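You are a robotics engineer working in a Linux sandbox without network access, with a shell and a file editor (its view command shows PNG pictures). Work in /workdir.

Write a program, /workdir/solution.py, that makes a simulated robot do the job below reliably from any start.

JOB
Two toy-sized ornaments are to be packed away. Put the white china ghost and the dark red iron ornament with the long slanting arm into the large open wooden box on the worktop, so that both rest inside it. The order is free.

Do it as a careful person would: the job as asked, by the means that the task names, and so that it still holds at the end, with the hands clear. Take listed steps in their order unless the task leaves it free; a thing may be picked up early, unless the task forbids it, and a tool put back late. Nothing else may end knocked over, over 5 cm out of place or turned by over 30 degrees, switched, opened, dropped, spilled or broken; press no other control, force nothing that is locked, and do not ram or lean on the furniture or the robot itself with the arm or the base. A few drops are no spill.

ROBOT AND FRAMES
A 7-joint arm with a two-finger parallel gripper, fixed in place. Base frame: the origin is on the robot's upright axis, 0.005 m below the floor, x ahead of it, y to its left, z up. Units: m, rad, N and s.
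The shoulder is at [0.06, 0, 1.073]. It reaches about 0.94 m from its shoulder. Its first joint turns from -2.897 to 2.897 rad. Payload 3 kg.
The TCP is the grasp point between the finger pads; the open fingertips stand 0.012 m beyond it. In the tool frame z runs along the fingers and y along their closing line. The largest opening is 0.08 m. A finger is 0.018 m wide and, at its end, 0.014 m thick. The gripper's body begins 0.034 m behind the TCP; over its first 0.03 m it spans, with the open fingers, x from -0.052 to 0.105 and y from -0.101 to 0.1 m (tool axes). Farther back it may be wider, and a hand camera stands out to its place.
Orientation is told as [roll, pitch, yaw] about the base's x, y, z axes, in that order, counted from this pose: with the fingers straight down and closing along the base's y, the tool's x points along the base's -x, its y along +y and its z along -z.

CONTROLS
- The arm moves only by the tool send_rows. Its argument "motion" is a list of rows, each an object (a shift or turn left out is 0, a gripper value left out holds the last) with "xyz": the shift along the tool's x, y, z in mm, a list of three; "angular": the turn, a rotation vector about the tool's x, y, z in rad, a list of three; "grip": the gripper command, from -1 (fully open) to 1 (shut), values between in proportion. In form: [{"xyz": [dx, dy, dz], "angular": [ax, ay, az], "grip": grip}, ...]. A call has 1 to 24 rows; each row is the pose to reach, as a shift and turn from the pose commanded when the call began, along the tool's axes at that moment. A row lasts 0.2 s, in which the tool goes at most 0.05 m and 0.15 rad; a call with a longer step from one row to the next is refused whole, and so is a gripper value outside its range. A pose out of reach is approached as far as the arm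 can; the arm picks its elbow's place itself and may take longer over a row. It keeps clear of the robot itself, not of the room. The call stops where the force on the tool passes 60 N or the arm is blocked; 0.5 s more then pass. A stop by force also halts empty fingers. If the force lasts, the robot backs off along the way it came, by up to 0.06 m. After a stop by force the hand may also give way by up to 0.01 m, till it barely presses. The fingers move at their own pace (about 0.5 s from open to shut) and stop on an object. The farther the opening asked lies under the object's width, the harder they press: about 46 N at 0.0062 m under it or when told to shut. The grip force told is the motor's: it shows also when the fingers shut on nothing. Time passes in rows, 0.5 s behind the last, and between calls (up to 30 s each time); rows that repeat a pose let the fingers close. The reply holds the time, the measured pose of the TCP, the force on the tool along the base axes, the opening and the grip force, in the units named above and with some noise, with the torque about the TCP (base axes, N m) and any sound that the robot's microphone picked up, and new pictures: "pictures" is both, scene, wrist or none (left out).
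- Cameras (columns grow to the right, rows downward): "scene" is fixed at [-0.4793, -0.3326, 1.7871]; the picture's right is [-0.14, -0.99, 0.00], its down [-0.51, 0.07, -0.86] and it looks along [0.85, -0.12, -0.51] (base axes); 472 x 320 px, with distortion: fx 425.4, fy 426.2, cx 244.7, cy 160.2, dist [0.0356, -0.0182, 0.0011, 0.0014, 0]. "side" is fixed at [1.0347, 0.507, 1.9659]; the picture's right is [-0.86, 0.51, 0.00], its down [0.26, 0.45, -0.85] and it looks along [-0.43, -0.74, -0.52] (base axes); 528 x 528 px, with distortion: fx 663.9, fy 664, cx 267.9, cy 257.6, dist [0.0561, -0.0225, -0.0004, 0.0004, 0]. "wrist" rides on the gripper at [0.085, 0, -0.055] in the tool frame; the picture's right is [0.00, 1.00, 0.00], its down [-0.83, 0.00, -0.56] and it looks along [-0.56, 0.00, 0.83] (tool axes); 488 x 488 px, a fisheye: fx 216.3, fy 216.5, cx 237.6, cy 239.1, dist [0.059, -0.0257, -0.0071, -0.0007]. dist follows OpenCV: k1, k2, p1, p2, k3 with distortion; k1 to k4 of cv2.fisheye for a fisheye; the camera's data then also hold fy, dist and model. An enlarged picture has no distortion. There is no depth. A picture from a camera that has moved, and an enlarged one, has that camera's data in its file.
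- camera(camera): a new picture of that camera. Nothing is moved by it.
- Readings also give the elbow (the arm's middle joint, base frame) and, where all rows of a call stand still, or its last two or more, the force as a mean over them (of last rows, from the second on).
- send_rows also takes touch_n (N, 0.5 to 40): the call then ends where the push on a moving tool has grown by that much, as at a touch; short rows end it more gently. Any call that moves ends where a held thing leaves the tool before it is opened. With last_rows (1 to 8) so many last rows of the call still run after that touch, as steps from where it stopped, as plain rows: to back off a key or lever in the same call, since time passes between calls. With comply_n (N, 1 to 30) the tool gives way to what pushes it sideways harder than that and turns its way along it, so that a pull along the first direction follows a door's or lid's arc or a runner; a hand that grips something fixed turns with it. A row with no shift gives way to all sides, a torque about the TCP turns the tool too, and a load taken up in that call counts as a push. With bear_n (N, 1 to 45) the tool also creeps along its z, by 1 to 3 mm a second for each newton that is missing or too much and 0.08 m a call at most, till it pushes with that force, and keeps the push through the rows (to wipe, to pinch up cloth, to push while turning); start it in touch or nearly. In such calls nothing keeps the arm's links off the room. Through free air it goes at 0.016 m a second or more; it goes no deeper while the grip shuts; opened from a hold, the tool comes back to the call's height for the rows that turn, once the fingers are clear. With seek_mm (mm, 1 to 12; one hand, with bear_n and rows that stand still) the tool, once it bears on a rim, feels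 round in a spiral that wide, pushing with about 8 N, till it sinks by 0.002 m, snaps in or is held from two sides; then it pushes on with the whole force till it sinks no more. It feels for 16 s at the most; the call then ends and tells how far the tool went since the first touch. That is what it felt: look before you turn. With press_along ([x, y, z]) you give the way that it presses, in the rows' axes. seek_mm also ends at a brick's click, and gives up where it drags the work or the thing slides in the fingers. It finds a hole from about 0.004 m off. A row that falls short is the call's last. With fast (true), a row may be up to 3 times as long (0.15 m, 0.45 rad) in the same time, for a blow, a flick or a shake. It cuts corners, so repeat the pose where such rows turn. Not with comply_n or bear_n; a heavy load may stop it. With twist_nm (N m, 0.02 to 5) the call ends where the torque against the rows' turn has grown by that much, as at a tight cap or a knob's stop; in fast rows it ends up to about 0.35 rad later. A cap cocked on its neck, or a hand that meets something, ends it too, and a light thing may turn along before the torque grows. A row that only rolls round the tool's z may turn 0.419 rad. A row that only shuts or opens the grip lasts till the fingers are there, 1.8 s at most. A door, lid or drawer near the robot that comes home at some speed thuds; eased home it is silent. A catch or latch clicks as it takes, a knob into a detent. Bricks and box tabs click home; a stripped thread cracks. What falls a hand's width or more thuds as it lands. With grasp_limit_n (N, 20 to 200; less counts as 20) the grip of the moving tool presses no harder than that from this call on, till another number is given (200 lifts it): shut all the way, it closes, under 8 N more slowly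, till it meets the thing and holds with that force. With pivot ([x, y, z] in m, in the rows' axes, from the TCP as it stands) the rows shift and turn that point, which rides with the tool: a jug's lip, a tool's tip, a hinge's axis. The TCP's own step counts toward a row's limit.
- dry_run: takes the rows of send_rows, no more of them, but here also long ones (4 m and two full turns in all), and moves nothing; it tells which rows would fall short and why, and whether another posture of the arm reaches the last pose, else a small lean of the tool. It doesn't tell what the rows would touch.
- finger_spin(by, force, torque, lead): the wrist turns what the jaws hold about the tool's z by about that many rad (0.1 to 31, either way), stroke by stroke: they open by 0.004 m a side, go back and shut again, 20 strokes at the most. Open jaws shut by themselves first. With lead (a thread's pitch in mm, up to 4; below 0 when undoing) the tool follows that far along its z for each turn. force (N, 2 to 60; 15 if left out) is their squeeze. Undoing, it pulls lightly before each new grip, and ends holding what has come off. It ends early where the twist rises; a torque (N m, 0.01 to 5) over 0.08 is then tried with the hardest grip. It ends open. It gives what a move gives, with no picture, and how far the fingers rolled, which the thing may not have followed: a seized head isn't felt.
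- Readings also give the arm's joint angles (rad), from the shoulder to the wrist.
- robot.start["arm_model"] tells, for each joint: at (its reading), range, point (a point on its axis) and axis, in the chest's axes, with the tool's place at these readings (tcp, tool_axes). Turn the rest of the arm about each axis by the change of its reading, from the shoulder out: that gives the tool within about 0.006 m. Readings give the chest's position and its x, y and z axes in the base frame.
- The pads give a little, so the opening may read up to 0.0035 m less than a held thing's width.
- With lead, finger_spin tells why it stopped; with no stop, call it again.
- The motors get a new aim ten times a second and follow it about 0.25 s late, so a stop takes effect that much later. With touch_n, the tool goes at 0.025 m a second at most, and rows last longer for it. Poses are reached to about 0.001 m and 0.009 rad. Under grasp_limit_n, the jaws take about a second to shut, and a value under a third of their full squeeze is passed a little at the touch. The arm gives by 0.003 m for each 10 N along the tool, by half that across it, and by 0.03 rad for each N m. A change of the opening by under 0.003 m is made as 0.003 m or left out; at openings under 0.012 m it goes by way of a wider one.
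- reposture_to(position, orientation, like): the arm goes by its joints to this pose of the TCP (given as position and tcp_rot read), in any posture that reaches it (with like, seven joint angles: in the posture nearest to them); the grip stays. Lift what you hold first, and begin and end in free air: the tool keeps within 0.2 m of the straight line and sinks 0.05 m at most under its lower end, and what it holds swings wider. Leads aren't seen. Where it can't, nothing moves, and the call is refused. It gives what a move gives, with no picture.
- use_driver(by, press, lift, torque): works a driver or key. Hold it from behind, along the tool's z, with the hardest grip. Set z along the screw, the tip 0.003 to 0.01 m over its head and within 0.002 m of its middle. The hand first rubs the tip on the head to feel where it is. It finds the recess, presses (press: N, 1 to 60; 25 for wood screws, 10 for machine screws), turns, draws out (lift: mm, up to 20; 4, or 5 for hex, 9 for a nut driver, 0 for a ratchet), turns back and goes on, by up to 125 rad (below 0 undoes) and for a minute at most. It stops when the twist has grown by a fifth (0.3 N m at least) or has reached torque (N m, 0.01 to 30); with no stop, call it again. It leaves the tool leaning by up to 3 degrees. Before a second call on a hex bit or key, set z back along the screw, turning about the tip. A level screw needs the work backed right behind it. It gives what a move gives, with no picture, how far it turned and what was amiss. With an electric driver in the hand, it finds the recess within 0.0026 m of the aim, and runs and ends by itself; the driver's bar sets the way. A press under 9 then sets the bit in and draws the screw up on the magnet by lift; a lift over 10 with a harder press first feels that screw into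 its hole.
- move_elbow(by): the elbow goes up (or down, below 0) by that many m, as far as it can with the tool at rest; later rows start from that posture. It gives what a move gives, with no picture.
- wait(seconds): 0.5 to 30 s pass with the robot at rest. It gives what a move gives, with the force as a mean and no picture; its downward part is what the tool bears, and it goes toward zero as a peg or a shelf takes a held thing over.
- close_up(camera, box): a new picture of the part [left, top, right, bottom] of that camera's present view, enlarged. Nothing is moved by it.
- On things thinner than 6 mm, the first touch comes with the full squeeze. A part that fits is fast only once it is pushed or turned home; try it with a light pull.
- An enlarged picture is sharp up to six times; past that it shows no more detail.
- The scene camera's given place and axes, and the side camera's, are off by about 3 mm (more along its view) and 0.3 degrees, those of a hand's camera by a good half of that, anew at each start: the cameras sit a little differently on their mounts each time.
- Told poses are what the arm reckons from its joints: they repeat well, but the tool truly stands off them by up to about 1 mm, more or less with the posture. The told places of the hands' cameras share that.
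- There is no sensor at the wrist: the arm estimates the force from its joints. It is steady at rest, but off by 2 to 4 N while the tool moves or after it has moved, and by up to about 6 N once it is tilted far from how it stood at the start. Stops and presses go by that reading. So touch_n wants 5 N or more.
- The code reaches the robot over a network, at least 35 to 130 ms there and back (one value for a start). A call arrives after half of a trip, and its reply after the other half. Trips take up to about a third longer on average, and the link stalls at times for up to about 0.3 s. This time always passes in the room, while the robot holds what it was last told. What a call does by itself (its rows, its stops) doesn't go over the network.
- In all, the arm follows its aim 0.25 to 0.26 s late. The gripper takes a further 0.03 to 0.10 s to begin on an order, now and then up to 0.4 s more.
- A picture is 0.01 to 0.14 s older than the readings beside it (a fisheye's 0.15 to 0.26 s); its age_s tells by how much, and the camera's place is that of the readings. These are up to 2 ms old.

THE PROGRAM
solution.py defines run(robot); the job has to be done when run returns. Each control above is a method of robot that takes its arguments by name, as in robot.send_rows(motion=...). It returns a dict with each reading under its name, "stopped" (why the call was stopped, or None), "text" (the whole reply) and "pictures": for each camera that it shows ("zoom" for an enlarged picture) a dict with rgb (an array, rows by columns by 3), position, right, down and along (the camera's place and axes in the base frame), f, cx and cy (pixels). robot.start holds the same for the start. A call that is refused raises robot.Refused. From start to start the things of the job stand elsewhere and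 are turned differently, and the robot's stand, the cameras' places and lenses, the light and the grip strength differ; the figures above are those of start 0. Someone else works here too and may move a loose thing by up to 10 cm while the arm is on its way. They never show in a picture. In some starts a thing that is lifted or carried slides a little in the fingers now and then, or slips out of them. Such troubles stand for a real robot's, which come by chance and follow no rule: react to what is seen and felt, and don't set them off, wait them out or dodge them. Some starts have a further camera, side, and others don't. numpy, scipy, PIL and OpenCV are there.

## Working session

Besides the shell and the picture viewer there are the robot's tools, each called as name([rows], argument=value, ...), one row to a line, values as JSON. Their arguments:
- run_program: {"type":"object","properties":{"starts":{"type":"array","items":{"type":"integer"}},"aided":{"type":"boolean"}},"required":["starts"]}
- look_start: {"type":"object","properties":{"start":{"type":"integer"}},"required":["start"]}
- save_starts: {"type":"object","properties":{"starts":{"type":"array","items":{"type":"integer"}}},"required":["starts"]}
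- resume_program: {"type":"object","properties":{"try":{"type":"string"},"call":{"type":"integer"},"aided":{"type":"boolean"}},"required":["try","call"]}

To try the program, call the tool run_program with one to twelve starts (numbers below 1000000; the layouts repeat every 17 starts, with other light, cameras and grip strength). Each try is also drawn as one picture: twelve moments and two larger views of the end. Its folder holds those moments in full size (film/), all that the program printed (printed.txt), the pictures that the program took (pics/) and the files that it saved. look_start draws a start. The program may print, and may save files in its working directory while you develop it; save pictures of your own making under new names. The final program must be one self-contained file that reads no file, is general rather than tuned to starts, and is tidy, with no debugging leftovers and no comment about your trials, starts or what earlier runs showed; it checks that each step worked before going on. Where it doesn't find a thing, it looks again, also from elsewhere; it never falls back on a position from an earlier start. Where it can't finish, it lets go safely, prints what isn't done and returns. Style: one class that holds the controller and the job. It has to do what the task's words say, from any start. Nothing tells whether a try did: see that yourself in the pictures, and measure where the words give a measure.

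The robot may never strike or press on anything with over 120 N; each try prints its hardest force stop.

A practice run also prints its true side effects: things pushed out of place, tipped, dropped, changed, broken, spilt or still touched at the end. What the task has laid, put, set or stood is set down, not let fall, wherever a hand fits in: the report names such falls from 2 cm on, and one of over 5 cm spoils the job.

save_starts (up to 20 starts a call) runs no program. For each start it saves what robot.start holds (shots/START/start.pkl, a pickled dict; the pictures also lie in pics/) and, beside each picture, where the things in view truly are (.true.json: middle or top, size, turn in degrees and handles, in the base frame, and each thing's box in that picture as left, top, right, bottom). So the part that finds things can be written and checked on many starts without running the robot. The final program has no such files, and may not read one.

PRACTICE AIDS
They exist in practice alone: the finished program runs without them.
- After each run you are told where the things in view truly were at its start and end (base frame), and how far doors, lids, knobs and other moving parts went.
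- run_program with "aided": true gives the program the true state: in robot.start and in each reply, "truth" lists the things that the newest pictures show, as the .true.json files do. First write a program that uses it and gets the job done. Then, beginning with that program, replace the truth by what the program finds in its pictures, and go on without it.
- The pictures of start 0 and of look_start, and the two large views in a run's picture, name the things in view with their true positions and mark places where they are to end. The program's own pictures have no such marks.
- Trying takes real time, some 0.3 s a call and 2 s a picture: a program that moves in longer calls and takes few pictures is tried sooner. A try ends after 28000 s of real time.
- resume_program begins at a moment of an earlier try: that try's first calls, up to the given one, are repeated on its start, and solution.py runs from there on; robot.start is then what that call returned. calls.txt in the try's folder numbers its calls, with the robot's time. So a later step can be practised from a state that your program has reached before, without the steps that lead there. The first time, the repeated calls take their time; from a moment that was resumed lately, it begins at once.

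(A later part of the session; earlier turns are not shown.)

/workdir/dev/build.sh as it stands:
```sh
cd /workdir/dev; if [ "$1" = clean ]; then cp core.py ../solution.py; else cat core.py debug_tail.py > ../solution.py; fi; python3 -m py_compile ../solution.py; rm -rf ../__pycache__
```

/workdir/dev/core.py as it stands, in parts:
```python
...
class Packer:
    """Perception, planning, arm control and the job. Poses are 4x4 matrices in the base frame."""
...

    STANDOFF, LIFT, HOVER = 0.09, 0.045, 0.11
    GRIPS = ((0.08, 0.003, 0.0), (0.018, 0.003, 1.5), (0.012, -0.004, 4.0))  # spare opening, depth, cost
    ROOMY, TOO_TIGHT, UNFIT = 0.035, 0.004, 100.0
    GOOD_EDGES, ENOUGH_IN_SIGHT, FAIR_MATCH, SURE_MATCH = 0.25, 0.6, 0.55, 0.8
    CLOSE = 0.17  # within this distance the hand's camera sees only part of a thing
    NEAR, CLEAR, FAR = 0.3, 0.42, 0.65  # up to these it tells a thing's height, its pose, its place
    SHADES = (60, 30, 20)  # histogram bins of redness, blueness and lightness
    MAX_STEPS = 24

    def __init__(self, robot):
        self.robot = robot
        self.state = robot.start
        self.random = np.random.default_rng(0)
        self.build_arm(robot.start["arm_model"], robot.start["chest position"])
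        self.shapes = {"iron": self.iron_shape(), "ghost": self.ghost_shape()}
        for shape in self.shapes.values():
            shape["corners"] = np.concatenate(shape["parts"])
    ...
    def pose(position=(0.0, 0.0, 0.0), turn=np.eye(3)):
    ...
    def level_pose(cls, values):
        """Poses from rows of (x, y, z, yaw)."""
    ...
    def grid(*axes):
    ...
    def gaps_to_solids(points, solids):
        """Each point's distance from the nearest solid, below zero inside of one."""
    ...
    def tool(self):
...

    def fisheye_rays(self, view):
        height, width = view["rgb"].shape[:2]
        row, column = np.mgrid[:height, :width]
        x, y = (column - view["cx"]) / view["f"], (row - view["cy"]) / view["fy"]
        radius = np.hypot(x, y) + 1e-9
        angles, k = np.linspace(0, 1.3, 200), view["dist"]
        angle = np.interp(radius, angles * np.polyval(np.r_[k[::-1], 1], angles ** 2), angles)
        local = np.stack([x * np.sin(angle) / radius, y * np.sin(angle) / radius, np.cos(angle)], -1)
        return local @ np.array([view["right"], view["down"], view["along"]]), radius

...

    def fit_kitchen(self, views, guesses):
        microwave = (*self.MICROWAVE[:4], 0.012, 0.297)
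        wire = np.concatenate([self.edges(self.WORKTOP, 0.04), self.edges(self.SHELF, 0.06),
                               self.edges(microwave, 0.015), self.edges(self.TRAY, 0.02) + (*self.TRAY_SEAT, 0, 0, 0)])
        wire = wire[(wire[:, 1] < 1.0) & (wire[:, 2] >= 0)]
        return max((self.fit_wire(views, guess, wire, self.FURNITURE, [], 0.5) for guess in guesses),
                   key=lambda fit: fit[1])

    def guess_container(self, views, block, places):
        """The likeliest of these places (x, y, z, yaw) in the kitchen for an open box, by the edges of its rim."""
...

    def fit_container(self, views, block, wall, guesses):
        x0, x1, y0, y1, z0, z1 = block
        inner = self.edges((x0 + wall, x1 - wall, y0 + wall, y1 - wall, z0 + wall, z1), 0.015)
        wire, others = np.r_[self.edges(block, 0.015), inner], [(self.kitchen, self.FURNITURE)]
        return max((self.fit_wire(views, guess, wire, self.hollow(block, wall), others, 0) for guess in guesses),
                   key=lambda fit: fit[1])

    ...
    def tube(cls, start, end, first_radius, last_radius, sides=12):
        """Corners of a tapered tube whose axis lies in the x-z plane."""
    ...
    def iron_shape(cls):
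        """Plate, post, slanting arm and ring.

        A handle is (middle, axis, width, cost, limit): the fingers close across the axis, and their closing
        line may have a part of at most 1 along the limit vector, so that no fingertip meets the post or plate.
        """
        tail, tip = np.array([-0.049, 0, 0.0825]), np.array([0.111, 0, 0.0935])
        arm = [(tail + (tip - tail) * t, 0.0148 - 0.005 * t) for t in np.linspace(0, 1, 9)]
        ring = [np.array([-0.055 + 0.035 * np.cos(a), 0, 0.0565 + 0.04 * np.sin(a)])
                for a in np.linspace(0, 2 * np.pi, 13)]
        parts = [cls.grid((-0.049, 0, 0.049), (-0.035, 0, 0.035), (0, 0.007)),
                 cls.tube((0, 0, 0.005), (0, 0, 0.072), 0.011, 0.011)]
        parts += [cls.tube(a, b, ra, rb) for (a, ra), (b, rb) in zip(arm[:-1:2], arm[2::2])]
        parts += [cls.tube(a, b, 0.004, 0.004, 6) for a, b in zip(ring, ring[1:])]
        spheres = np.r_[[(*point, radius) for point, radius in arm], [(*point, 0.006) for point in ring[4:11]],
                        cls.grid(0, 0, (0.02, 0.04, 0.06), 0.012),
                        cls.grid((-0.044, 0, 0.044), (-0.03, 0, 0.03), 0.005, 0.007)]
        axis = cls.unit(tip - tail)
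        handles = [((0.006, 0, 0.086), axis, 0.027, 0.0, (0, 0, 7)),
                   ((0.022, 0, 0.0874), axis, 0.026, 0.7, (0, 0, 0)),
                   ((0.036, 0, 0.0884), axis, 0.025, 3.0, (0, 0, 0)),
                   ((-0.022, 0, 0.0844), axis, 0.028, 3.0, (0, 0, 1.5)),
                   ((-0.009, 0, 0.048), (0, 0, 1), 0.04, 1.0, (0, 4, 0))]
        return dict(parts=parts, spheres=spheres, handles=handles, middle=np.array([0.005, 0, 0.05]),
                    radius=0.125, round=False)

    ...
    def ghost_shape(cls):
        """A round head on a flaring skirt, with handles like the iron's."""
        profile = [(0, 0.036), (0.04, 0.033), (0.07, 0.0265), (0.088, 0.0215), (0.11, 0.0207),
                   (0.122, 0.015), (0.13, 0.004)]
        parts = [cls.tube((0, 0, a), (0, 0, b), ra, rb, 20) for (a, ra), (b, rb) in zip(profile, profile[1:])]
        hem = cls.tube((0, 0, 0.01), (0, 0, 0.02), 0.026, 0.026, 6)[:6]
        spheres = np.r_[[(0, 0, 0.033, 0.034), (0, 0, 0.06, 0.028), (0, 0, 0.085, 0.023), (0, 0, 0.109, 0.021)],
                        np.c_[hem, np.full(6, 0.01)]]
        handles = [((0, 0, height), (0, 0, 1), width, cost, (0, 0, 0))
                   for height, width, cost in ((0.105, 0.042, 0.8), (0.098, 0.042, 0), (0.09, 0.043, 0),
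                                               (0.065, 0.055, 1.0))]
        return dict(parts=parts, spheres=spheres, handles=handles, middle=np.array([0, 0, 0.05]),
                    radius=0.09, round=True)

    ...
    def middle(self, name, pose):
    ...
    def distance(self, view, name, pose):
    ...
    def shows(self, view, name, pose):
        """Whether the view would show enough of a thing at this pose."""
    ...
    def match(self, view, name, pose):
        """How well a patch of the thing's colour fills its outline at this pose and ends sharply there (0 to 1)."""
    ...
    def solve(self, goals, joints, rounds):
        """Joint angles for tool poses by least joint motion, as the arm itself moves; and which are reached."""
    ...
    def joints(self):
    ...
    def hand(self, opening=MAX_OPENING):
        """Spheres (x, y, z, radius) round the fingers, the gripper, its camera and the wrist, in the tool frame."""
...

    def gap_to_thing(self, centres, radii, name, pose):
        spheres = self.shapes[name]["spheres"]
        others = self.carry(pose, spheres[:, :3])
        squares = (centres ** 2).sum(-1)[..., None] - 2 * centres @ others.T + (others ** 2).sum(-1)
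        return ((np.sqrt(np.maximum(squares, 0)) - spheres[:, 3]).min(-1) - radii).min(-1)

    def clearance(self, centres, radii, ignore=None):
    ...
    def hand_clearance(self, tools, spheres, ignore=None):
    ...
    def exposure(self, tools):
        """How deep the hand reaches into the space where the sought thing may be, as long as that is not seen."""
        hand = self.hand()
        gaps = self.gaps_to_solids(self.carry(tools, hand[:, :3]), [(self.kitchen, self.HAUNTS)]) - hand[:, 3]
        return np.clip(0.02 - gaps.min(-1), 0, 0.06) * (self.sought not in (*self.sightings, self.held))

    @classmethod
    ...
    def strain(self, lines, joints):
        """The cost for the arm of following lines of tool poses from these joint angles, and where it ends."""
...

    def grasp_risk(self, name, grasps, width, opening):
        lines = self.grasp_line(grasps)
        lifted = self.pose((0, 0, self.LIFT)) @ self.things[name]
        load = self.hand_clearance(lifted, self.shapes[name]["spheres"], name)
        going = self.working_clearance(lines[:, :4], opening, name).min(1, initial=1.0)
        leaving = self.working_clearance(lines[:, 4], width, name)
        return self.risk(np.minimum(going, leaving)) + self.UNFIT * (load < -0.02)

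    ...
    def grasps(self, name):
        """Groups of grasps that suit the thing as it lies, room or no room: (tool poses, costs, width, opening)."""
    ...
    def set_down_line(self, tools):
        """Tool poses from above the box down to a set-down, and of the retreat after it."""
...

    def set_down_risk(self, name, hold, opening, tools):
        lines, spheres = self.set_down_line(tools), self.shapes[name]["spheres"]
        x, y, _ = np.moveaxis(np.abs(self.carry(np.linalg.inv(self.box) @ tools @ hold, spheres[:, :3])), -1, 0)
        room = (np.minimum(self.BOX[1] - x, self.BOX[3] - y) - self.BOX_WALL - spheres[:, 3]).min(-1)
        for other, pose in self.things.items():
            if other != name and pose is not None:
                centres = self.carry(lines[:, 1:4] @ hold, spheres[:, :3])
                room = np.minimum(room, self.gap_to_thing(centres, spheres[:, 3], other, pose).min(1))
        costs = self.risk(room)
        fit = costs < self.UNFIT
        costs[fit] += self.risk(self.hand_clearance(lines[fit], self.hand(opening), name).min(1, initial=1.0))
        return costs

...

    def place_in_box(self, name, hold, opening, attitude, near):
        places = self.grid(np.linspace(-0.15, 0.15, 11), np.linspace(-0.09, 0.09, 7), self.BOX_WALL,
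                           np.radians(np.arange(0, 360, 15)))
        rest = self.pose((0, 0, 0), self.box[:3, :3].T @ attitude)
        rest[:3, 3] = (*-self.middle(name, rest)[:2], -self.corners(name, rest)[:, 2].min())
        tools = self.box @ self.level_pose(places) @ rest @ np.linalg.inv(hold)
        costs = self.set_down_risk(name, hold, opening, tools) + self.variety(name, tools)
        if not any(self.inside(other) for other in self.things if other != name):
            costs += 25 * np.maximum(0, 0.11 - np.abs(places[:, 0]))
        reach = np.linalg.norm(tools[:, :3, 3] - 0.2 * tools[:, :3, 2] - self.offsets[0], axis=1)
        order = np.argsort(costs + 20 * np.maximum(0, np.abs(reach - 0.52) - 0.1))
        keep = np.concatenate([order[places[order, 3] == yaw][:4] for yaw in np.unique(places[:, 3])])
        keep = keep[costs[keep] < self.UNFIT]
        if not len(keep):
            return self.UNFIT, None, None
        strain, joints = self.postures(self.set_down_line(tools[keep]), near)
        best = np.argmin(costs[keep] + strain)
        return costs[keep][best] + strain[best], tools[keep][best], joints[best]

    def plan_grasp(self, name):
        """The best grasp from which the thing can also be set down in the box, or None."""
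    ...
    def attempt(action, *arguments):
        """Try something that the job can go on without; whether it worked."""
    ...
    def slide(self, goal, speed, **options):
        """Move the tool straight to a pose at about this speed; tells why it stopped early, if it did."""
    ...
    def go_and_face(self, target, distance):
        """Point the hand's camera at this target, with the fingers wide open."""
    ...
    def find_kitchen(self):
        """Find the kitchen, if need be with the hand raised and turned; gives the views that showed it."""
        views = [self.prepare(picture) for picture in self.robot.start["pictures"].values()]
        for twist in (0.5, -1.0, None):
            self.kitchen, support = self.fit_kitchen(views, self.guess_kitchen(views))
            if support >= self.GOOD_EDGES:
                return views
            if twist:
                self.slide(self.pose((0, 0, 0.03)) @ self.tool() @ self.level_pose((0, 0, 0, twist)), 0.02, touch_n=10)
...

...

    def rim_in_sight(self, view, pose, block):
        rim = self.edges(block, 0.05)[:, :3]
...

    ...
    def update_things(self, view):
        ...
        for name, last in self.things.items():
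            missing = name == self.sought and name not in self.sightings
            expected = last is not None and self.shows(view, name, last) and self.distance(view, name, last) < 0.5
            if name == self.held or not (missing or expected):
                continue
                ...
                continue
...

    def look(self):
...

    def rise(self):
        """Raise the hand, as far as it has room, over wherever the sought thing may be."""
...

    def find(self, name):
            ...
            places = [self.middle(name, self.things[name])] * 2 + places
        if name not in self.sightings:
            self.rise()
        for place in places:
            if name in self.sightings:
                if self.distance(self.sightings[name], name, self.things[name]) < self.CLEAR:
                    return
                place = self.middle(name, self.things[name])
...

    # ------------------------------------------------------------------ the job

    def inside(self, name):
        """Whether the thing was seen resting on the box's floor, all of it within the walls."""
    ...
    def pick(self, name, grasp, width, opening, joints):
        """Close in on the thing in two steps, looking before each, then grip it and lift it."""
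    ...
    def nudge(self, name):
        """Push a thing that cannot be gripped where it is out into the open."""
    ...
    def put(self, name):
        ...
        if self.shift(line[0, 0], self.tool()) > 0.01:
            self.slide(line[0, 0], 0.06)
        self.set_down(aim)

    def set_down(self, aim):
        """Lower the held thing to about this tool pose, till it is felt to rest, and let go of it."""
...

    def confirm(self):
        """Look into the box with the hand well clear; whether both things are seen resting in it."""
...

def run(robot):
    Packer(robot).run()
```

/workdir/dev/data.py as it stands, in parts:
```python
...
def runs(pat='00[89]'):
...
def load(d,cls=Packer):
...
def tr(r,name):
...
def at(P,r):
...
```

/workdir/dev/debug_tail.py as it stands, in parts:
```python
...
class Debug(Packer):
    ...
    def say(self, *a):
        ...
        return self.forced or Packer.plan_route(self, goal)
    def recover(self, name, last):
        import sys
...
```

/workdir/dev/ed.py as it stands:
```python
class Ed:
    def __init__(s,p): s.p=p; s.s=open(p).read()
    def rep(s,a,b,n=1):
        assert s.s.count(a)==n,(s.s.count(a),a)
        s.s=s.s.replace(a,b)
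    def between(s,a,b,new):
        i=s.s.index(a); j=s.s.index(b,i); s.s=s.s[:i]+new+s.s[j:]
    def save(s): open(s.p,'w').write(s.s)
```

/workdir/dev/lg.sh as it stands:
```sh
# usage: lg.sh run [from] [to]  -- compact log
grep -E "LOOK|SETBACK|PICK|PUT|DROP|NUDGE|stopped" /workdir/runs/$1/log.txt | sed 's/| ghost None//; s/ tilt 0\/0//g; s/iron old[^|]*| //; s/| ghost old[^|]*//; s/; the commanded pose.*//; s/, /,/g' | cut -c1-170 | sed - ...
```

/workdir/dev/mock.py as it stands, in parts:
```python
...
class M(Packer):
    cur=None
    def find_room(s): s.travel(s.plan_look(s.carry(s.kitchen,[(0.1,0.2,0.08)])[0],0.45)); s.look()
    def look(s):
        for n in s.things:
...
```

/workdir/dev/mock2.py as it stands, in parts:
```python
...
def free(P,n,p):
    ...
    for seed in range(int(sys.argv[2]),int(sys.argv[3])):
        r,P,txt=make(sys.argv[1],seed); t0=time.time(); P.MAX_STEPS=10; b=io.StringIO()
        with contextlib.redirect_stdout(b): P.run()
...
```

```bash
cd /workdir/dev && f() { bash lg.sh $1 $2 $3 | sed 's/| box e.*//' | cut -c1-150; }; echo == 34; f 012_start34 8 200 | grep -v "d0.1[0-9] k.*e\[-\?[0-4],-\?[0-4],-\?[0-6]\]"; echo == 29;  bash lg.sh 012_start29 14 30
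```

```text
== 34
DROP at [0.107 0.177 0.164]
SETBACK the iron slipped out of the fingers
  LOOK 5: iron new q0.96 d0.29 k[0.1,0.18,0.05] e[-1,3,3]  
PICK iron lean 3 roll 2 h [ 0.006 -0.     0.083] open 0.080 risk 0.0
  LOOK 6: iron new q0.97 d0.20 k[0.1,0.18,0.05] e[-1,2,4]  
PUT iron
DROP at [0.078 0.162 0.163]
SETBACK the iron slipped out of the fingers
  LOOK 9: iron new q0.95 d0.34 k[0.0,0.1,0.02] e[-2,1,-2] tilt 106/106  
NUDGE iron [0.026 0.065 0.   ] lean 3 at [ 0.031 -0.009  0.027] aim [ 0.292 -0.5    0.952]
99.0 call 18 6 [0.291,-0.499,0.994] F [-0.4,-0.8,0.6] w 0.0 46.7  stopped in row 12: the force on the tool changed by as much as was asked
  LOOK 11: iron new q0.91 d0.30 k[0.0,0.1,0.02] e[-4,1,-2] tilt 106/106  
NUDGE iron [0.002 0.07  0.   ] lean 3 at [ 0.023 -0.037  0.021] aim [ 0.288 -0.508  0.981]
  LOOK 12: iron new q0.92 d0.21 k[0.0,0.1,0.02] e[-4,1,-3] tilt 106/106  
128.9 call 19 6 [0.289,-0.509,0.996] F [0.1,-1.9,3.4] w 0.0 43.2  stopped in row 18: the force on the tool changed by as much as was asked
  LOOK 13: iron new q0.93 d0.38 k[0.01,0.1,0.02] e[-2,1,-3] tilt 106/106  
NUDGE iron [0.002 0.07  0.   ] lean 3 at [ 0.023 -0.037  0.02 ] aim [ 0.291 -0.509  0.98 ]
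  LOOK 14: iron new q0.90 d0.20 k[0.01,0.1,0.02] e[-2,1,-1] tilt 106/106  
161.5 call 19 6 [0.292,-0.51,0.996] F [-0.9,-2.3,3.5] w 0.0 44.0  stopped in row 18: the force on the tool changed by as much as was asked
  LOOK 15: iron new q0.93 d0.37 k[0.0,0.1,0.02] e[-3,2,-1] tilt 106/106  
NUDGE iron [0.002 0.07  0.   ] lean 3 at [ 0.024 -0.037  0.021] aim [ 0.287 -0.507  0.982]
  LOOK 16: iron new q0.94 d0.22 k[0.0,0.1,0.02] e[-3,2,-2] tilt 106/106  
195.6 call 18 6 [0.288,-0.508,0.996] F [2.0,0.2,1.0] w 0.0 33.2  stopped in row 18: the force on the tool changed by as much as was asked
  LOOK 17: iron new q0.91 d0.30 k[0.01,0.09,0.02] e[-2,0,-3] tilt 106/106  
NUDGE iron [0.002 0.07  0.   ] lean 3 at [ 0.024 -0.037  0.021] aim [ 0.288 -0.51   0.98 ]
  LOOK 18: iron new q0.89 d0.20 k[0.01,0.1,0.02] e[-1,2,-1] tilt 106/106  
230.6 call 18 6 [0.288,-0.51,0.995] F [0.0,0.2,2.4] w 0.0 46.7  stopped in row 17: the force on the tool changed by as much as was asked
  LOOK 19: iron new q0.92 d0.37 k[0.0,0.1,0.02] e[-6,4,-1] tilt 106/106  
NUDGE iron [0.026 0.065 0.   ] lean 3 at [ 0.03  -0.009  0.026] aim [ 0.29  -0.501  0.952]
260.1 call 18 6 [0.293,-0.501,0.998] F [1.4,-0.1,2.9] w 0.0 46.4  stopped in row 11: the force on the tool changed by as much as was asked
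  LOOK 21: iron new q0.92 d0.37 k[0.01,0.1,0.02] e[-4,2,-4] tilt 106/106  
NUDGE iron [0.002 0.07  0.   ] lean 22 at [ 0.024 -0.037  0.02 ] aim [ 0.289 -0.508  0.979]
  LOOK 22: iron new q0.88 d0.21 k[0.01,0.1,0.02] e[-2,0,-3] tilt 106/106  
  LOOK 23: iron new q0.94 d0.28 k[0.02,0.15,0.02] e[-2,3,-3] tilt 106/106  
PICK iron lean 12 roll 2 h [-0.009 -0.004  0.048] open 0.052 risk 1.2
PUT iron
  LOOK 27: iron held q0.84 d0.10 e[-2,-2,0] tilt 106/106  
SETBACK the place for the iron has changed
363.6 call 23 5 [0.319,-0.518,0.943] F [0.3,-1.1,-1.4] w 0.0399 58.6  stopped in row 15: the force on the tool changed by as much as was asked
  LOOK 28: iron LOST q0.91 d0.54 e[-2,3,0] tilt 106/106 | ghost new q0.92 d0.28 k[0.08,-0.13,0.36] e[-1,3,3] 
PICK ghost lean 48 roll -0 h [ 0.001 -0.002  0.096] open 0.080 risk 0.0
PUT ghost
DROP at [0.072 0.073 0.402]
SETBACK the ghost slipped out of the fingers
  LOOK 32: iron new q0.92 d0.41 k[0.04,0.18,0.02] e[0,0,0] tilt 106/106 | ghost new q0.60 d0.38 k[0.01,0.06,0.05] e[0,0,0] 
PICK ghost lean 21 roll -0 h [-0.    -0.001  0.102] open 0.080 risk 0.4
  LOOK 33: iron new q0.90 d0.21 k[0.04,0.18,0.02] e[-1,1,-3] tilt 102/106 | ghost new q0.92 d0.20 k[0.01,0.06,0.05] e[-2,2,1] 
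PUT ghost
DROP at [0.026 0.116 0.126]
SETBACK the ghost slipped out of the fingers
  LOOK 36: iron new q0.87 d0.42 k[0.04,0.18,0.03] e[-4,-1,1] tilt 103/106 | ghost new q0.95 d0.35 k[-0.04,0.09,0.03] e[-1,1,-1] tilt 100/100 
PICK ghost lean 39 roll 1 h [ 0.003 -0.     0.089] open 0.080 risk 1.2
PUT ghost
  LOOK 40: ghost held q0.66 d0.09 e[-1,1,2] tilt 100/100 
507.4 call 23 5 [0.692,-0.489,0.946] F [0.1,0.3,0.9] w 0.0462 59.0  stopped in row 16: the force on the tool changed by as much as was asked
PICK iron lean 21 roll 4 h [-0.009  0.003  0.048] open 0.080 risk 1.2
PUT iron
  LOOK 45: iron held q0.93 d0.10 e[-1,-2,0] tilt 106/106 
559.8 call 23 5 [0.591,-0.375,0.946] F [2.1,-1.7,-0.8] w 0.0399 56.4  stopped in row 15: the force on the tool changed by as much as was asked
  LOOK 47: iron new q0.93 d0.39 k[0.1,0.43,0.03] e[-1,0,0] tilt 106/106 | ghost new q0.95 d0.39 k[0.28,0.47,0.04] e[1,2,1] tilt 100/100 
== 29
  LOOK 8: iron new q0.97 d0.12 k[0.1,0.15,0.05] e[-2,0,0] tilt 2/0  | box e[-4,-4,0]
PUT iron
DROP at [0.087 0.212 0.168]
SETBACK the iron slipped out of the fingers
  LOOK 9: iron new q0.94 d0.49 k[0.15,0.11,0.02] e[2,0,-2] tilt 106/106  | box e[-4,-4,0]
  LOOK 10: iron new q0.93 d0.22 k[0.15,0.11,0.02] e[3,0,-1] tilt 106/106  | box e[-4,-4,0]
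PICK iron lean 3 roll 0 h [-0.009  0.003  0.049] open 0.080 risk 0.3
  LOOK 11: iron new q0.92 d0.17 k[0.15,0.11,0.02] e[2,-1,-2] tilt 106/106  | box e[-4,-4,0]
  LOOK 12: iron new q0.95 d0.13 k[0.15,0.11,0.02] e[1,0,-2] tilt 106/106  | box e[-4,-4,0]
  LOOK 13: iron new q0.98 d0.10 k[0.15,0.11,0.02] e[0,1,0] tilt 106/106  | box e[-4,-4,0]
PUT iron
  LOOK 14: iron held q0.42 d0.10 e[3,-1,-3] tilt 106/106  | box e[3,4,0]
SETBACK the place for the iron has changed
127.9 call 23 5 [0.274,0.701,0.93] F [0.8,1.0,-6.1] w 0.0403 26.0  stopped in row 16: the force on the tool changed by as much as was asked
  LOOK 15: iron LOST q0.00 d0.81 e[3,-1,-2] tilt 106/106 | ghost new q0.93 d0.29 k[0.07,-0.15,0.36] e[-2,-1,2] | box e[3,4,0]
PICK ghost lean 21 roll -0 h [0.001 0.001 0.102] open 0.080 risk 0.0
  LOOK 16: iron LOST q0.00 d0.82 e[3,-1,-2] tilt 106/106 | ghost new q0.94 d0.20 k[0.07,-0.15,0.36] e[-3,-1,2] | box e[3,4,0]
```

```bash
cd /workdir/dev && bash lg.sh 012_start33 10 200 | cut -c1-175 | grep -v "d0.1[0-9] k.*e\[-\?[0-4],-\?[0-4],-\?[0-6]\].*box"
```

```text
52.3 call 3  [0.63,0.085,0.993] F [0.8,-1.5,3.4] w 0.0269 47.3  stopped in row 3: the held thing left the tool
55.1 call 5  [0.629,0.085,1.039] F [0.1,-0.5,2.4] w 0.0 33.5  stopped in row 5: the held thing left the tool
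SETBACK the iron slipped out of the fingers
  LOOK 7: iron new q0.96 d0.38 k[0.13,0.29,0.05] e[0,-4,-3]  | box e[-6,-2,-3]
PICK iron lean 3 roll 3 h [0.006 0.    0.083] open 0.080 risk 0.1
PUT iron
DROP at [0.017 0.329 0.185]
SETBACK the iron slipped out of the fingers
  LOOK 11: iron LOST q0.00 d0.58 e[48,-96,-9] tilt 2/90 | ghost new q0.94 d0.28 k[0.08,-0.12,0.36] e[-6,2,2] | box e[-7,-4,-3]
PICK ghost lean 21 roll -0 h [ 0.001 -0.001  0.102] open 0.080 risk 0.0
  LOOK 12: iron LOST q0.00 d0.61 e[48,-96,-9] tilt 2/90 | ghost new q0.93 d0.21 k[0.08,-0.12,0.36] e[-3,0,1] | box e[-7,-4,-3]
PUT ghost
129.4 call   [0.512,-0.147,1.394] F [-1.7,0.9,2.2] w 0.0 37.5 0.102 the held thing left the tool
SETBACK the ghost slipped out of the fingers
  LOOK 15: iron LOST q0.00 d0.28 e[48,-96,-9] tilt 2/90 | ghost new q0.95 d0.25 k[-0.04,0.19,0.03] e[-2,0,0] tilt 100/100 | box e[-7,-4,-3]
PICK ghost lean 30 roll 3 h [ 0.003 -0.     0.097] open 0.080 risk 2.3
  LOOK 18: iron LOST q0.00 d0.17 e[48,-96,-9] tilt 2/90 | ghost new q0.85 d0.07 k[-0.04,0.18,0.04] e[-6,-2,3] tilt 100/100 | box e[-7,-4,-3]
PUT ghost
DROP at [0.021 0.218 0.125]
SETBACK the ghost slipped out of the fingers
  LOOK 19: iron new q0.59 d0.22 k[-0.03,0.42,0.04] e[1,-4,-24] tilt 106/90 | ghost new q0.94 d0.31 k[0.04,0.21,0.03] e[-3,-6,-8] tilt 99/100 | box e[-7,-4,-3]
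PICK ghost lean 21 roll -1 h [ 0.003 -0.     0.064] open 0.080 risk 0.5
  LOOK 22: ghost new q0.96 d0.09 k[0.04,0.21,0.03] e[-1,-2,-2] tilt 104/100 | box e[-7,-4,-3]
205.0 call 5  [0.555,0.024,0.982] F [2.3,2.0,2.0] w 0.0 35.6  stopped in row 5: the held thing left the tool
SETBACK the ghost slipped out of the fingers
NUDGE iron [-0.004 -0.035  0.   ] lean 3 at [ 0.01  -0.04   0.029] aim [0.487 0.222 0.993]
SETBACK the iron is not where the hand expected it
  LOOK 24: iron new q0.95 d0.30 k[-0.03,0.42,0.06] e[1,2,-4] tilt 91/90 | ghost new q0.95 d0.33 k[0.05,0.27,0.03] e[0,-1,-1] tilt 100/100 | box e[-2,-1,-3]
PICK iron lean 48 roll -33 h [0.022 0.002 0.086] open 0.080 risk 0.6
262.1 call 5  [0.488,0.271,0.992] F [0.7,1.5,-2.8] w 0.0026 48.3  stopped in row 3: the held thing left the tool
SETBACK the iron slipped out of the fingers
  LOOK 28: iron new q0.95 d0.28 k[-0.05,0.44,0.06] e[-2,2,0] tilt 90/91 | ghost new q0.95 d0.43 k[0.05,0.28,0.03] e[-5,1,-1] tilt 100/100 | box e[-7,-3,-3]
PICK iron lean 48 roll -36 h [0.022 0.002 0.085] open 0.080 risk 0.4
PUT iron
DROP at [0.006 0.414 0.242]
SETBACK the iron slipped out of the fingers
  LOOK 32: iron new q0.94 d0.31 k[-0.02,0.25,0.02] e[0,-1,-4] tilt 104/106 | ghost LOST q-0.26 d0.30 e[-324,63,-1] tilt 100/100 | box e[-7,-3,-3]
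  LOOK 33: iron new q0.95 d0.27 k[-0.02,0.25,0.02] e[1,-2,-5] tilt 105/106 | ghost new q0.94 d0.55 k[0.4,0.22,0.03] e[3,0,-3] tilt 100/100 | box e[0,-3,-3]
  LOOK 34: ghost new q0.96 d0.29 k[0.4,0.22,0.03] e[-4,-1,1] tilt 100/100 | box e[0,-3,-3]
PICK ghost lean 21 roll -1 h [ 0.003 -0.     0.064] open 0.080 risk 0.4
PUT ghost
  LOOK 38: ghost held q0.63 d0.11 e[-1,-1,-4] tilt 100/100 | box e[0,-3,-3]
378.6 call 23 5 [0.835,0.331,0.94] F [-1.0,0.6,1.2] w 0.0563 42.1  stopped in row 17: the force on the tool changed by as much as was asked
PICK iron lean 12 roll -2 h [-0.009  0.004  0.048] open 0.052 risk 0.0
PUT iron
  LOOK 43: iron held q0.94 d0.10 e[3,0,-2] tilt 106/107 | box e[-7,2,-3]
SETBACK the place for the iron has changed
PUT iron
  LOOK 44: iron held q0.94 d0.10 e[4,1,-2] tilt 106/107 | box e[-8,1,-3]
SETBACK the place for the iron has changed
PUT iron
  LOOK 45: iron held q0.94 d0.10 e[4,1,-2] tilt 106/107 | box e[-8,1,-3]
434.7 call 23 5 [0.682,0.344,0.944] F [0.4,2.2,1.0] w 0.04 47.0  stopped in row 16: the force on the tool changed by as much as was asked
  LOOK 47: iron new q0.95 d0.34 k[0.17,0.55,0.03] e[2,-2,-4] tilt 106/106 | ghost new q0.94 d0.42 k[0.32,0.54,0.04] e[-4,-1,0] tilt 100/100 | box e[-1,-2,-3]
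```

```bash
cd /workdir/dev && export OMP_NUM_THREADS=1 OPENBLAS_NUM_THREADS=1 && ls ../runs/012*/rec.pkl; cat > t22.py <<'E'
from data import *
for a in sys.argv[1:]:
    d,k=a.split(':'); P,start,rec=load('/workdir/runs/'+d); r=rec[int(k)]; v=at(P,r); n=P.held
    for box in (r['box0'],r['box']):
      P.box=box
      for op in (0.08,0.052):
        aim=P.pose((0,0,-P.HOVER))@P.tool(); line=P.set_down_line(aim[None])
        print(a,op,P.set_down_risk(n,P.hold,op,aim[None]),P.hand_clearance(line,P.hand(op),n),P.strain(line,P.joints()[None])[0],P.joints())
E
python3 t22.py 012_start29:14 012_start33:43 012_start34:27; grep -B7 "place for the iron has changed" ../runs/012_start29/log.txt | cut -c1-150
```

```text
../runs/012_start26/rec.pkl
../runs/012_start28/rec.pkl
../runs/012_start29/rec.pkl
../runs/012_start32/rec.pkl
../runs/012_start33/rec.pkl
../runs/012_start34/rec.pkl
../runs/012_start35/rec.pkl
../runs/012_start36/rec.pkl
012_start29:14 0.08 [5.667] [[0.07  0.058 0.031 0.007 0.036 0.073]] [0.] [ 1.042  0.613  0.328  1.309 -0.215  1.204  0.513]
012_start29:14 0.052 [5.622] [[0.07  0.058 0.031 0.008 0.036 0.073]] [0.] [ 1.042  0.613  0.328  1.309 -0.215  1.204  0.513]
012_start29:14 0.08 [5.759] [[0.07  0.058 0.032 0.007 0.037 0.073]] [0.] [ 1.042  0.613  0.328  1.309 -0.215  1.204  0.513]
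012_start29:14 0.052 [5.714] [[0.07  0.058 0.032 0.008 0.037 0.073]] [0.] [ 1.042  0.613  0.328  1.309 -0.215  1.204  0.513]
012_start33:43 0.08 [3.117] [[0.069 0.067 0.039 0.014 0.047 0.084]] [0.] [ 0.162  0.654  0.501  1.234 -0.098  1.401 -1.923]
012_start33:43 0.052 [3.105] [[0.069 0.067 0.039 0.014 0.047 0.084]] [0.] [ 0.162  0.654  0.501  1.234 -0.098  1.401 -1.923]
012_start33:43 0.08 [2.853] [[0.069 0.069 0.043 0.014 0.051 0.083]] [0.] [ 0.162  0.654  0.501  1.234 -0.098  1.401 -1.923]
012_start33:43 0.052 [2.842] [[0.069 0.069 0.043 0.014 0.051 0.083]] [0.] [ 0.162  0.654  0.501  1.234 -0.098  1.401 -1.923]
012_start34:27 0.08 [3.34] [[0.073 0.067 0.044 0.012 0.045 0.068]] [0.] [-1.169  0.475  0.627  1.524 -0.093  1.335 -1.97 ]
012_start34:27 0.052 [3.247] [[0.073 0.067 0.044 0.013 0.045 0.068]] [0.] [-1.169  0.475  0.627  1.524 -0.093  1.335 -1.97 ]
012_start34:27 0.08 [3.34] [[0.073 0.068 0.043 0.012 0.046 0.068]] [0.] [-1.169  0.475  0.627  1.524 -0.093  1.335 -1.97 ]
012_start34:27 0.052 [3.248] [[0.073 0.068 0.043 0.013 0.046 0.068]] [0.] [-1.169  0.475  0.627  1.524 -0.093  1.335 -1.97 ]
110.6 call 5  [0.543, 0.404, 0.966] F [-1.9, 1.5, -8.6] w 0.0405 26.9  
PUT iron
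112.5 call   [0.354, 0.576, 1.078] F [-0.1, 0.4, -6.8] w 0.0405 26.6 0.044 
114.3 call   [0.292, 0.641, 1.07] F [0.2, 1.2, -8.8] w 0.0405 25.9 0.036 
115.5 call   [0.274, 0.7, 1.041] F [-1.3, 0.6, -7.8] w 0.0405 26.3 0.007 
116.5 call   [0.274, 0.7, 1.041] F [-1.0, 0.8, -8.0] w 0.0405 26.1   mean force: [-1.11, 0.66, -7.81]
  LOOK 14: iron held q0.42 d0.10 e[3, -1, -3] tilt 106/106 | ghost None | box e[3, 4, 0] tilt 0/0
SETBACK the place for the iron has changed
```

```bash
cd /workdir/dev && export OMP_NUM_THREADS=1 OPENBLAS_NUM_THREADS=1 && cat > t22.py <<'E'
from data import *
for a in sys.argv[1:]:
    d,k=a.split(':'); P,start,rec=load('/workdir/runs/'+d); r=rec[int(k)]
    print((np.linalg.inv(r['box0'])@r['box'])[:2].ravel())
E
python3 t22.py 012_start29:14 012_start33:43 012_start33:44 012_start34:27
```

```text
[-1.     0.001  0.     0.011 -0.001 -1.     0.     0.001]
[-1.    -0.003  0.     0.007  0.003 -1.     0.    -0.004]
[-1.    -0.017  0.    -0.     0.017 -1.     0.    -0.001]
[-1.    -0.001  0.     0.002  0.001 -1.     0.    -0.001]
```

```bash
cd /workdir/dev && export OMP_NUM_THREADS=1 OPENBLAS_NUM_THREADS=1 && python3 - <<'E'
from data import *
for d in runs('0*'):
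    try: start,rec=pickle.load(open(d+'/rec.pkl','rb'))
    except Exception as e: continue
    out=[]
    try:
      for n in ('box','ghost','iron'):
        ts=[(k,tr(r,n),r) for k,r in enumerate(rec) if tr(r,n)]
        for (k0,a,r0),(k1,b,r1) in zip(ts,ts[1:]):
            dd=np.subtract(b['centre'],a['centre'])
            if np.linalg.norm(dd)>0.006:
                if n=='box' or (k1==k0+1 and abs(dd[2])<0.003 and r1['state']['time']-r0['state']['time']<14): out.append(f"{n} {k0}->{k1} {np.linalg.norm(dd):.3f} hand {np.linalg.norm(np.subtract(r0['state']['position'],a['centre'])):.2f}->{np.linalg.norm(np.subtract(r1['state']['position'],a['centre'])):.2f}")
                if n!='box': break
    except Exception as e: continue
    if out: print(d[-11:],out)
E
```

```text
/008_start1 ['iron 2->3 0.020 hand 0.03->0.27']
009_start10 ['iron 1->2 0.057 hand 0.12->0.12']
009_start13 ['iron 0->1 0.100 hand 0.43->0.12']
010_start19 ['iron 1->2 0.096 hand 0.22->0.12']
010_start22 ['box 8->9 0.014 hand 0.36->0.35']
011_start27 ['iron 1->2 0.066 hand 0.21->0.11']
011_start31 ['iron 0->1 0.093 hand 0.34->0.11']
012_start26 ['iron 2->3 0.088 hand 0.12->0.08']
012_start32 ['iron 2->3 0.061 hand 0.12->0.07']
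012_start33 ['box 27->28 0.007 hand 0.27->0.41', 'box 31->32 0.006 hand 0.28->0.44', 'iron 1->2 0.055 hand 0.21->0.12']
```

```bash
cd /workdir/dev && export OMP_NUM_THREADS=1 OPENBLAS_NUM_THREADS=1 && python3 - <<'E'
from ed import Ed
e=Ed('core.py')
# box flip
e.rep('''        if support >= self.GOOD_EDGES:
            self.box = pose
''','''        if support >= self.GOOD_EDGES:
            self.box = pose if pose[:3, 0] @ self.box[:3, 0] > 0 else pose @ self.level_pose((0, 0, 0, np.pi))
''')
# plate block
e.rep('''        parts = [cls.grid((-0.049, 0, 0.049), (-0.035, 0, 0.035), (0, 0.007)),
                 cls.tube((0, 0, 0.005), (0, 0, 0.072), 0.011, 0.011)]
''','''        plate = (-0.049, 0.049, -0.035, 0.035, 0.0, 0.007)
        parts = [cls.grid((0, *plate[0:2]), (0, *plate[2:4]), plate[4:6]),
                 cls.tube((0, 0, 0.005), (0, 0, 0.072), 0.011, 0.011)]
''')
e.rep('''        return dict(parts=parts, spheres=spheres, handles=handles, middle=np.array([0.005, 0, 0.05]),
''','''        return dict(parts=parts, spheres=spheres, blocks=[plate], handles=handles, middle=np.array([0.005, 0, 0.05]),
''')
e.rep('''        return dict(parts=parts, spheres=spheres, handles=handles, middle=np.array([0, 0, 0.05]),
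''','''        return dict(parts=parts, spheres=spheres, blocks=[], handles=handles, middle=np.array([0, 0, 0.05]),
''')
e.rep('''        return ((np.sqrt(np.maximum(squares, 0)) - spheres[:, 3]).min(-1) - radii).min(-1)
''','''        gaps = np.minimum((np.sqrt(np.maximum(squares, 0)) - spheres[:, 3]).min(-1),
                          self.gaps_to_solids(centres, [(pose, self.shapes[name]["blocks"])]))
        return (gaps - radii).min(-1)
''')
e.rep('''    def gap_to_thing(self, centres, radii, name, pose):
''','''    def gap_to_thing(self, centres, radii, name, pose):
        """The least distance of each set of spheres from the named thing at this pose."""
''')
# sightings
e.rep('''        return np.clip(0.02 - gaps.min(-1), 0, 0.06) * (self.sought not in (*self.sightings, self.held))
''','''        return np.clip(0.02 - gaps.min(-1), 0, 0.06) * (not self.held and not self.seen_nearby(self.sought))
''')
e.rep('''            missing = name == self.sought and name not in self.sightings
''','''            missing = name == self.sought and not self.seen_nearby(name)
''')
e.rep('''    def rise(self):''','''    def seen_nearby(self, name):
        return name in self.sightings and self.distance(self.sightings[name], name, self.things[name]) < self.CLEAR

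    def seen_well(self, name):
        return self.seen_nearby(name) and self.match(self.sightings[name], name, self.things[name]) > self.SURE_MATCH

    def inspect(self, name, place):
        """Look at a place, and again from other sides while the thing shows only weakly; whether it was found."""
        for _ in range(3):
            if self.seen_well(name) or not self.attempt(self.go_and_face, place, 0.3):
                break
            self.look()
            if name not in self.sightings:
                break
            place = self.middle(name, self.things[name])
        return self.seen_nearby(name)

    def rise(self):''')
e.between('''        if name not in self.sightings:
            self.rise()''','''    # ------------------------------------------------------------------ the job''','''        self.rise()
        if not any(self.inspect(name, place) for place in places):
            raise RuntimeError(f"the {name} was not found")

''')
e.rep('''            self.slide(line[0, 0], 0.06)
        self.set_down(aim)
''','''            self.slide(line[0, 0], 0.06)
        self.set_down(aim)
        self.look()
''')
e.between('''    def confirm(self):''','''

def run(robot):''','''    def take(self, name):
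        """Pick the thing up or, where there is no room for that, push it to where there is."""
        plan = self.plan_grasp(name)
        if plan:
            self.pick(name, *plan)
        else:
            self.nudge(name)

    def recover(self, name):
        """Count a setback, and get the hand empty and free for another attempt or for the end."""
        self.setbacks[name] += 1
        self.sightings.pop(name, None)
        if self.held:
            self.attempt(self.put_back)
        if not self.held:
            self.attempt(self.free_hand)

    def pack(self, name):
        """Bring one thing into the box, finding it anew after each attempt."""
        self.sought = name
        for attempts_left in range(self.ATTEMPTS, -1, -1):
            if not self.held:
                if not self.attempt(self.find, name) or self.inside(name) or not attempts_left:
                    return
                self.attempt(self.take, name)
            if not any(self.held and self.attempt(self.put, name) for _ in range(3)):
                self.recover(name)

    def confirm(self):
        """Draw the hand well clear of the box and look into it."""
        self.go_and_face(self.box[:3, 3] + (0, 0, 0.1), 0.32)
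        self.look()

    def run(self):
        if not self.attempt(self.find_room):
            print("Not done: neither ornament was packed.")
            return
        for _ in range(self.ROUNDS):
            for name in self.things:
                self.pack(self.held or name)
            if not self.held and self.attempt(self.confirm) and all(map(self.inside, self.things)):
                print("Both ornaments rest in the box.")
                return
        left = [f"the {name} was not seen in the box" for name in self.things if not self.inside(name)]
        print(f"Not done: {' and '.join(left) or 'the last check of the box failed'}.")
''')
e.rep("    MAX_STEPS = 24\n","    ROUNDS, ATTEMPTS = 3, 7\n")
e.save()
e=Ed('debug_tail.py')
e.between("    def recover(self, name, last):","\n\ndef run(robot)",'''    def attempt(self, action, *a):
        def wrapped(*a):
            try: action(*a)
            except RuntimeError as e: self.say("SETBACK", e); raise
        return Packer.attempt(wrapped, *a)
''')
e.save()
e=Ed('mock.py'); e.rep("    cur=None\n","    cur=None\n    def match(s,*a): return 1\n"); e.save()
E
sed -i 's/P.MAX_STEPS=10/P.ROUNDS=1/' mock2.py
(timeout 570 python3 mock.py 0 1 2 3 4 5 6 7 8 9 10 11 12 13 14 15 16 > o1.txt 2>&1 & timeout 570 python3 mock2.py f 0 40 > o2.txt 2>&1; wait); grep -v "^Both" o1.txt | cut -c1-125; grep -v "nudges 0$" o2.txt | cut -c1-300; wc -l o2.txt
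```

```text
0 7s calls 53 min (0.025, 'travel put iron') tilt 5  iron: lean 3 roll 0 h [ 0.006 -0.     0.083] open 0.080 risk 0.0; ghost:
1 7s calls 49 min (0.008, 'slide put iron') tilt 2  iron: lean 30 roll -25 h [0.023 0.001 0.085] open 0.080 risk 2.9; ghost: 
2 7s calls 49 min (0.006, 'slide pick iron') tilt 3  iron: lean 21 roll -17 h [ 0.023 -0.001  0.091] open 0.038 risk 6.2; gho
3 7s calls 41 min (0.025, 'travel put ghost') tilt 1  iron: lean 30 roll -27 h [ 0.021 -0.001  0.085] open 0.080 risk 0.0; gh
4 7s calls 46 min (0.031, 'travel put ghost') tilt 4  iron: lean 3 roll 2 h [ 0.006 -0.     0.083] open 0.080 risk 0.0; ghost
5 7s calls 49 min (0.018, 'travel put iron') tilt 2  iron: lean 39 roll -39 h [0.022 0.002 0.085] open 0.080 risk 0.5; ghost:
6 7s calls 47 min (0.025, 'slide pick ghost') tilt 1  iron: lean 39 roll -39 h [0.022 0.002 0.085] open 0.080 risk 0.0; ghost
7 7s calls 49 min (0.024, 'travel put ghost') tilt 4  iron: lean 12 roll -8 h [0.006 0.    0.083] open 0.080 risk 0.0; ghost:
8 7s calls 47 min (0.031, 'slide pick ghost') tilt 4  iron: lean 21 roll 7 h [0.005 0.    0.083] open 0.080 risk 0.0; ghost: 
9 7s calls 49 min (0.021, 'slide put iron') tilt 1  iron: lean 3 roll -2 h [ 0.006 -0.     0.083] open 0.080 risk 0.0; ghost:
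10 7s calls 54 min (0.01, 'travel put iron') tilt 5  iron: lean 21 roll -4 h [0.007 0.    0.083] open 0.080 risk 0.0; ghost: 
11 7s calls 51 min (0.023, 'travel put ghost') tilt 3  iron: lean 21 roll -0 h [0.007 0.    0.083] open 0.080 risk 0.0; ghost
12 7s calls 47 min (0.003, 'travel ') tilt 3  iron: lean 3 roll -1 h [0.006 0.    0.083] open 0.080 risk 0.0; ghost: lean 30 
13 7s calls 48 min (0.027, 'slide pick iron') tilt 2  iron: lean 39 roll -39 h [0.022 0.002 0.085] open 0.080 risk 0.7; ghost
14 7s calls 49 min (0.026, 'travel put ghost') tilt 4  iron: lean 30 roll -29 h [0.022 0.001 0.085] open 0.080 risk 0.1; ghos
15 8s calls 48 min (0.019, 'slide put iron') tilt 5  iron: lean 30 roll -27 h [ 0.023 -0.001  0.085] open 0.080 risk 0.4; gho
16 8s calls 48 min (0.023, 'travel put ghost') tilt 7  iron: lean 12 roll 7 h [0.006 0.    0.083] open 0.080 risk 0.0; ghost:
3 FAIL 27s min (0.007, 'slide pick iron') tilt 1 nudges 2  iron@[0.05 0.19 0.02] ghost@[0.11 0.04 0.03] {'Setback: the hand can get at the ghost neither to take it nor to push it.': 6}
8 OK 9s min (0.007, 'slide nudge ghost') tilt 1 nudges 1  iron@[0.01 0.22 0.07] ghost@[0.19 0.19 0.03] {}
9 OK 11s min (-0.003, 'travel put iron') tilt 2 nudges 1  iron@[0.16 0.15 0.02] ghost@[0.22 0.08 0.03] {}
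11 OK 9s min (0.005, 'slide pick iron') tilt 1 nudges 1  iron@[0.05 0.1  0.02] ghost@[0.24 0.16 0.03] {}
14 OK 10s min (0.006, 'slide pick ghost') tilt 6 nudges 1  iron@[0.01 0.2  0.07] ghost@[0.15 0.09 0.03] {}
33 FAIL 31s min (0.007, 'slide nudge ghost') tilt 0 nudges 3  iron@[0.12 0.23 0.02] ghost@[ 0.22 -0.03  0.33] {'Setback: the hand can get at the ghost neither to take it nor to push it.': 4}
35 OK 15s min (0.007, 'slide put iron') tilt 1 nudges 1  iron@[0.22 0.09 0.02] ghost@[ 0.1  -0.11  0.34] {}
37 OK 24s min (0.002, 'slide nudge ghost') tilt 5 nudges 5  iron@[-0.    0.14  0.07] ghost@[0.14 0.06 0.03] {}
39 OK 14s min (0.002, 'slide pick iron') tilt 6 nudges 1  iron@[0.11 0.04 0.07] ghost@[0.06 0.16 0.03] {}
40 o2.txt
```

```bash
cd /workdir/dev && awk 'length>120{print FILENAME": "FNR": "$0}' core.py; python3 -m pyflakes core.py 2>&1 | head; python3 - <<'E'
import ast,re
s=open('core.py').read(); t=ast.parse(s); c=[n for n in t.body if isinstance(n,ast.ClassDef)][0]
print('no doc:',[f.name for f in c.body if isinstance(f,ast.FunctionDef) and not ast.get_docstring(f)])
names=[f.name for f in c.body if isinstance(f,ast.FunctionDef)]+[x.id for a in c.body if isinstance(a,ast.Assign) for tt in a.targets for x in ast.walk(tt) if isinstance(x,ast.Name)]
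print('unused:',[n for n in names if len(re.findall(r'\b'+n+r'\b',s))<2])
E
grep -n "#" core.py | grep -v "\-\-\-\-" | cut -c1-140 | tail -22
```

```text
core.py: 673:             step = (effect @ np.linalg.solve(effect.swapaxes(1, 2) @ effect + 2e-4 * np.eye(6), error[..., None]))[..., 0]
core.py: 1147:             guesses = self.guess_container([view], self.TRAY, self.grid(slips, slips, 0, 6 * slips) + (*self.TRAY_SEAT, 0))
python3.13: No module named pyflakes
no doc: ['__init__', 'pose', 'turn', 'unit', 'grid', 'tool', 'project', 'fisheye_rays', 'in_sight', 'fit_kitchen', 'fit_container', 'middle', 'corners', 'silhouette', 'distance', 'joints', 'hand_clearance', 'link_clearance', 'grasp_risk', 'set_down_risk', 'place_in_box', 'gripping', 'grip', 'fixed_views', 'hand_view', 'rim_in_sight', 'look', 'seen_nearby', 'seen_well', 'run']
unused: ['__init__']
30:        (0.15, 0.47, -1.5, -0.16, 0.52, 1.5),      # wine rack
31:        (0.07, 0.2, 0.12, 0.36, 0.56, 1.5),        # hanging plant
32:        (0.23, 0.47, -0.08, -0.04, 0.42, 0.505),   # shelf brackets
36:        (-0.05, 0.0, -0.4, -0.35, 0.04, 0.27),     # microwave's handle
37:        (0.13, 0.265, -0.415, -0.28, 0.3, 0.445),  # skull
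38:        (-0.155, 0.47, 0.85, 1.7, 0.0, 0.03),      # cutting board
40:    # Where an ornament may be while it is not seen: on the microwave, and on the worktop or the box.
43:        (-0.03, 0.15, -0.09, 0.09, 0.0, 1.13),     # the arm's foot and shoulder
44:        (-0.195, -0.135, 0.138, 0.198, 0.0, 1.5),  # mast
45:        (-0.2, -0.08, 0.1, 0.29, 1.5, 1.6),        # mast head
49:    TRAY_SEAT = (0.105, -0.117, 0.3)  # on the microwave; only seeds the search
51:    # Spheres (x, y, z, radius) round the upper arm, the elbow, the forearm and the wrist, by link.
61:    SIGHT_LINE = np.array([-0.44, 0.0, 0.898])  # from the hand's camera, passing clear of the fingers
67:    GRIPS = ((0.08, 0.003, 0.0), (0.018, 0.003, 1.5), (0.012, -0.004, 4.0))  # spare opening, depth, cost
70:    CLOSE = 0.17  # within this distance the hand's camera sees only part of a thing
71:    NEAR, CLEAR, FAR = 0.3, 0.42, 0.65  # up to these it tells a thing's height, its pose, its place
72:    SHADES = (60, 30, 20)  # histogram bins of redness, blueness and lightness
85:        self.things = dict.fromkeys(self.shapes)  # each thing's last known pose
86:        self.sightings = {}                       # for the things whose pose is certain, the view that showed it
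90:        self.looked, self.blocked = [], []        # earlier viewpoints, and tool poses that could not be reached
628:            if self.distance(view, name, last) < self.CLOSE:  # too near for a search, and in the hand's shadow
650:        self.limits[0, 1], self.limits[:, 3] = -1.15, (0.6, 2.8)  # the elbow stays bent, and out of the standgrep: warning: stray \ before -
grep: warning: stray \ before -
grep: warning: stray \ before -
```

```bash
cd /workdir/dev && export OMP_NUM_THREADS=1 OPENBLAS_NUM_THREADS=1 && python3 - <<'E'
from ed import Ed
e=Ed('core.py')
e.rep('''            step = (effect @ np.linalg.solve(effect.swapaxes(1, 2) @ effect + 2e-4 * np.eye(6), error[..., None]))[..., 0]
''','''            damped = effect.swapaxes(1, 2) @ effect + 2e-4 * np.eye(6)
            step = (effect @ np.linalg.solve(damped, error[..., None]))[..., 0]
''')
e.rep('''            guesses = self.guess_container([view], self.TRAY, self.grid(slips, slips, 0, 6 * slips) + (*self.TRAY_SEAT, 0))
''','''            places = self.grid(slips, slips, 0, 6 * slips) + (*self.TRAY_SEAT, 0)
            guesses = self.guess_container([view], self.TRAY, places)
''')
for head,doc in {
 'def fisheye_rays(self, view):':"Each pixel's direction of sight, and its distance from the picture's middle.",
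 'def fit_kitchen(self, views, guesses):':"The kitchen's best pose near one of these guesses, with its edge support.",
 'def fit_container(self, views, block, wall, guesses):':"An open box's best pose near one of these guesses, with its edge support.",
 'def grasp_risk(self, name, grasps, width, opening):':"The cost of how near the hand comes to its surroundings in these grasps.",
 'def set_down_risk(self, name, hold, opening, tools):':"The cost of how near the hand and the held thing come to their surroundings in these set-downs.",
 'def place_in_box(self, name, hold, opening, attitude, near):':"Like plan_set_down, for one attitude of the thing; the first thing leaves the middle free.",
 'def rim_in_sight(self, view, pose, block):':"The share of an open box's rim that the view shows.",
}.items(): e.rep(head+'\n',head+'\n        """'+doc+'"""\n')
e.save()
E
python3 mock.py 3 | cut -c1-100; cp core.py core_v5.py; bash build.sh clean; tail -5 ../solution.py; cd ../runs; rm -rf 012_start*/pics 012_start*/film; du -sh .
```

```text
Both ornaments rest in the box.
3 7s calls 41 min (0.025, 'travel put ghost') tilt 1  iron: lean 30 roll -27 h [ 0.021 -0.001  0.085
        print(f"Not done: {' and '.join(left) or 'the last check of the box failed'}.")


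def run(robot):
    Packer(robot).run()
724M	.
```

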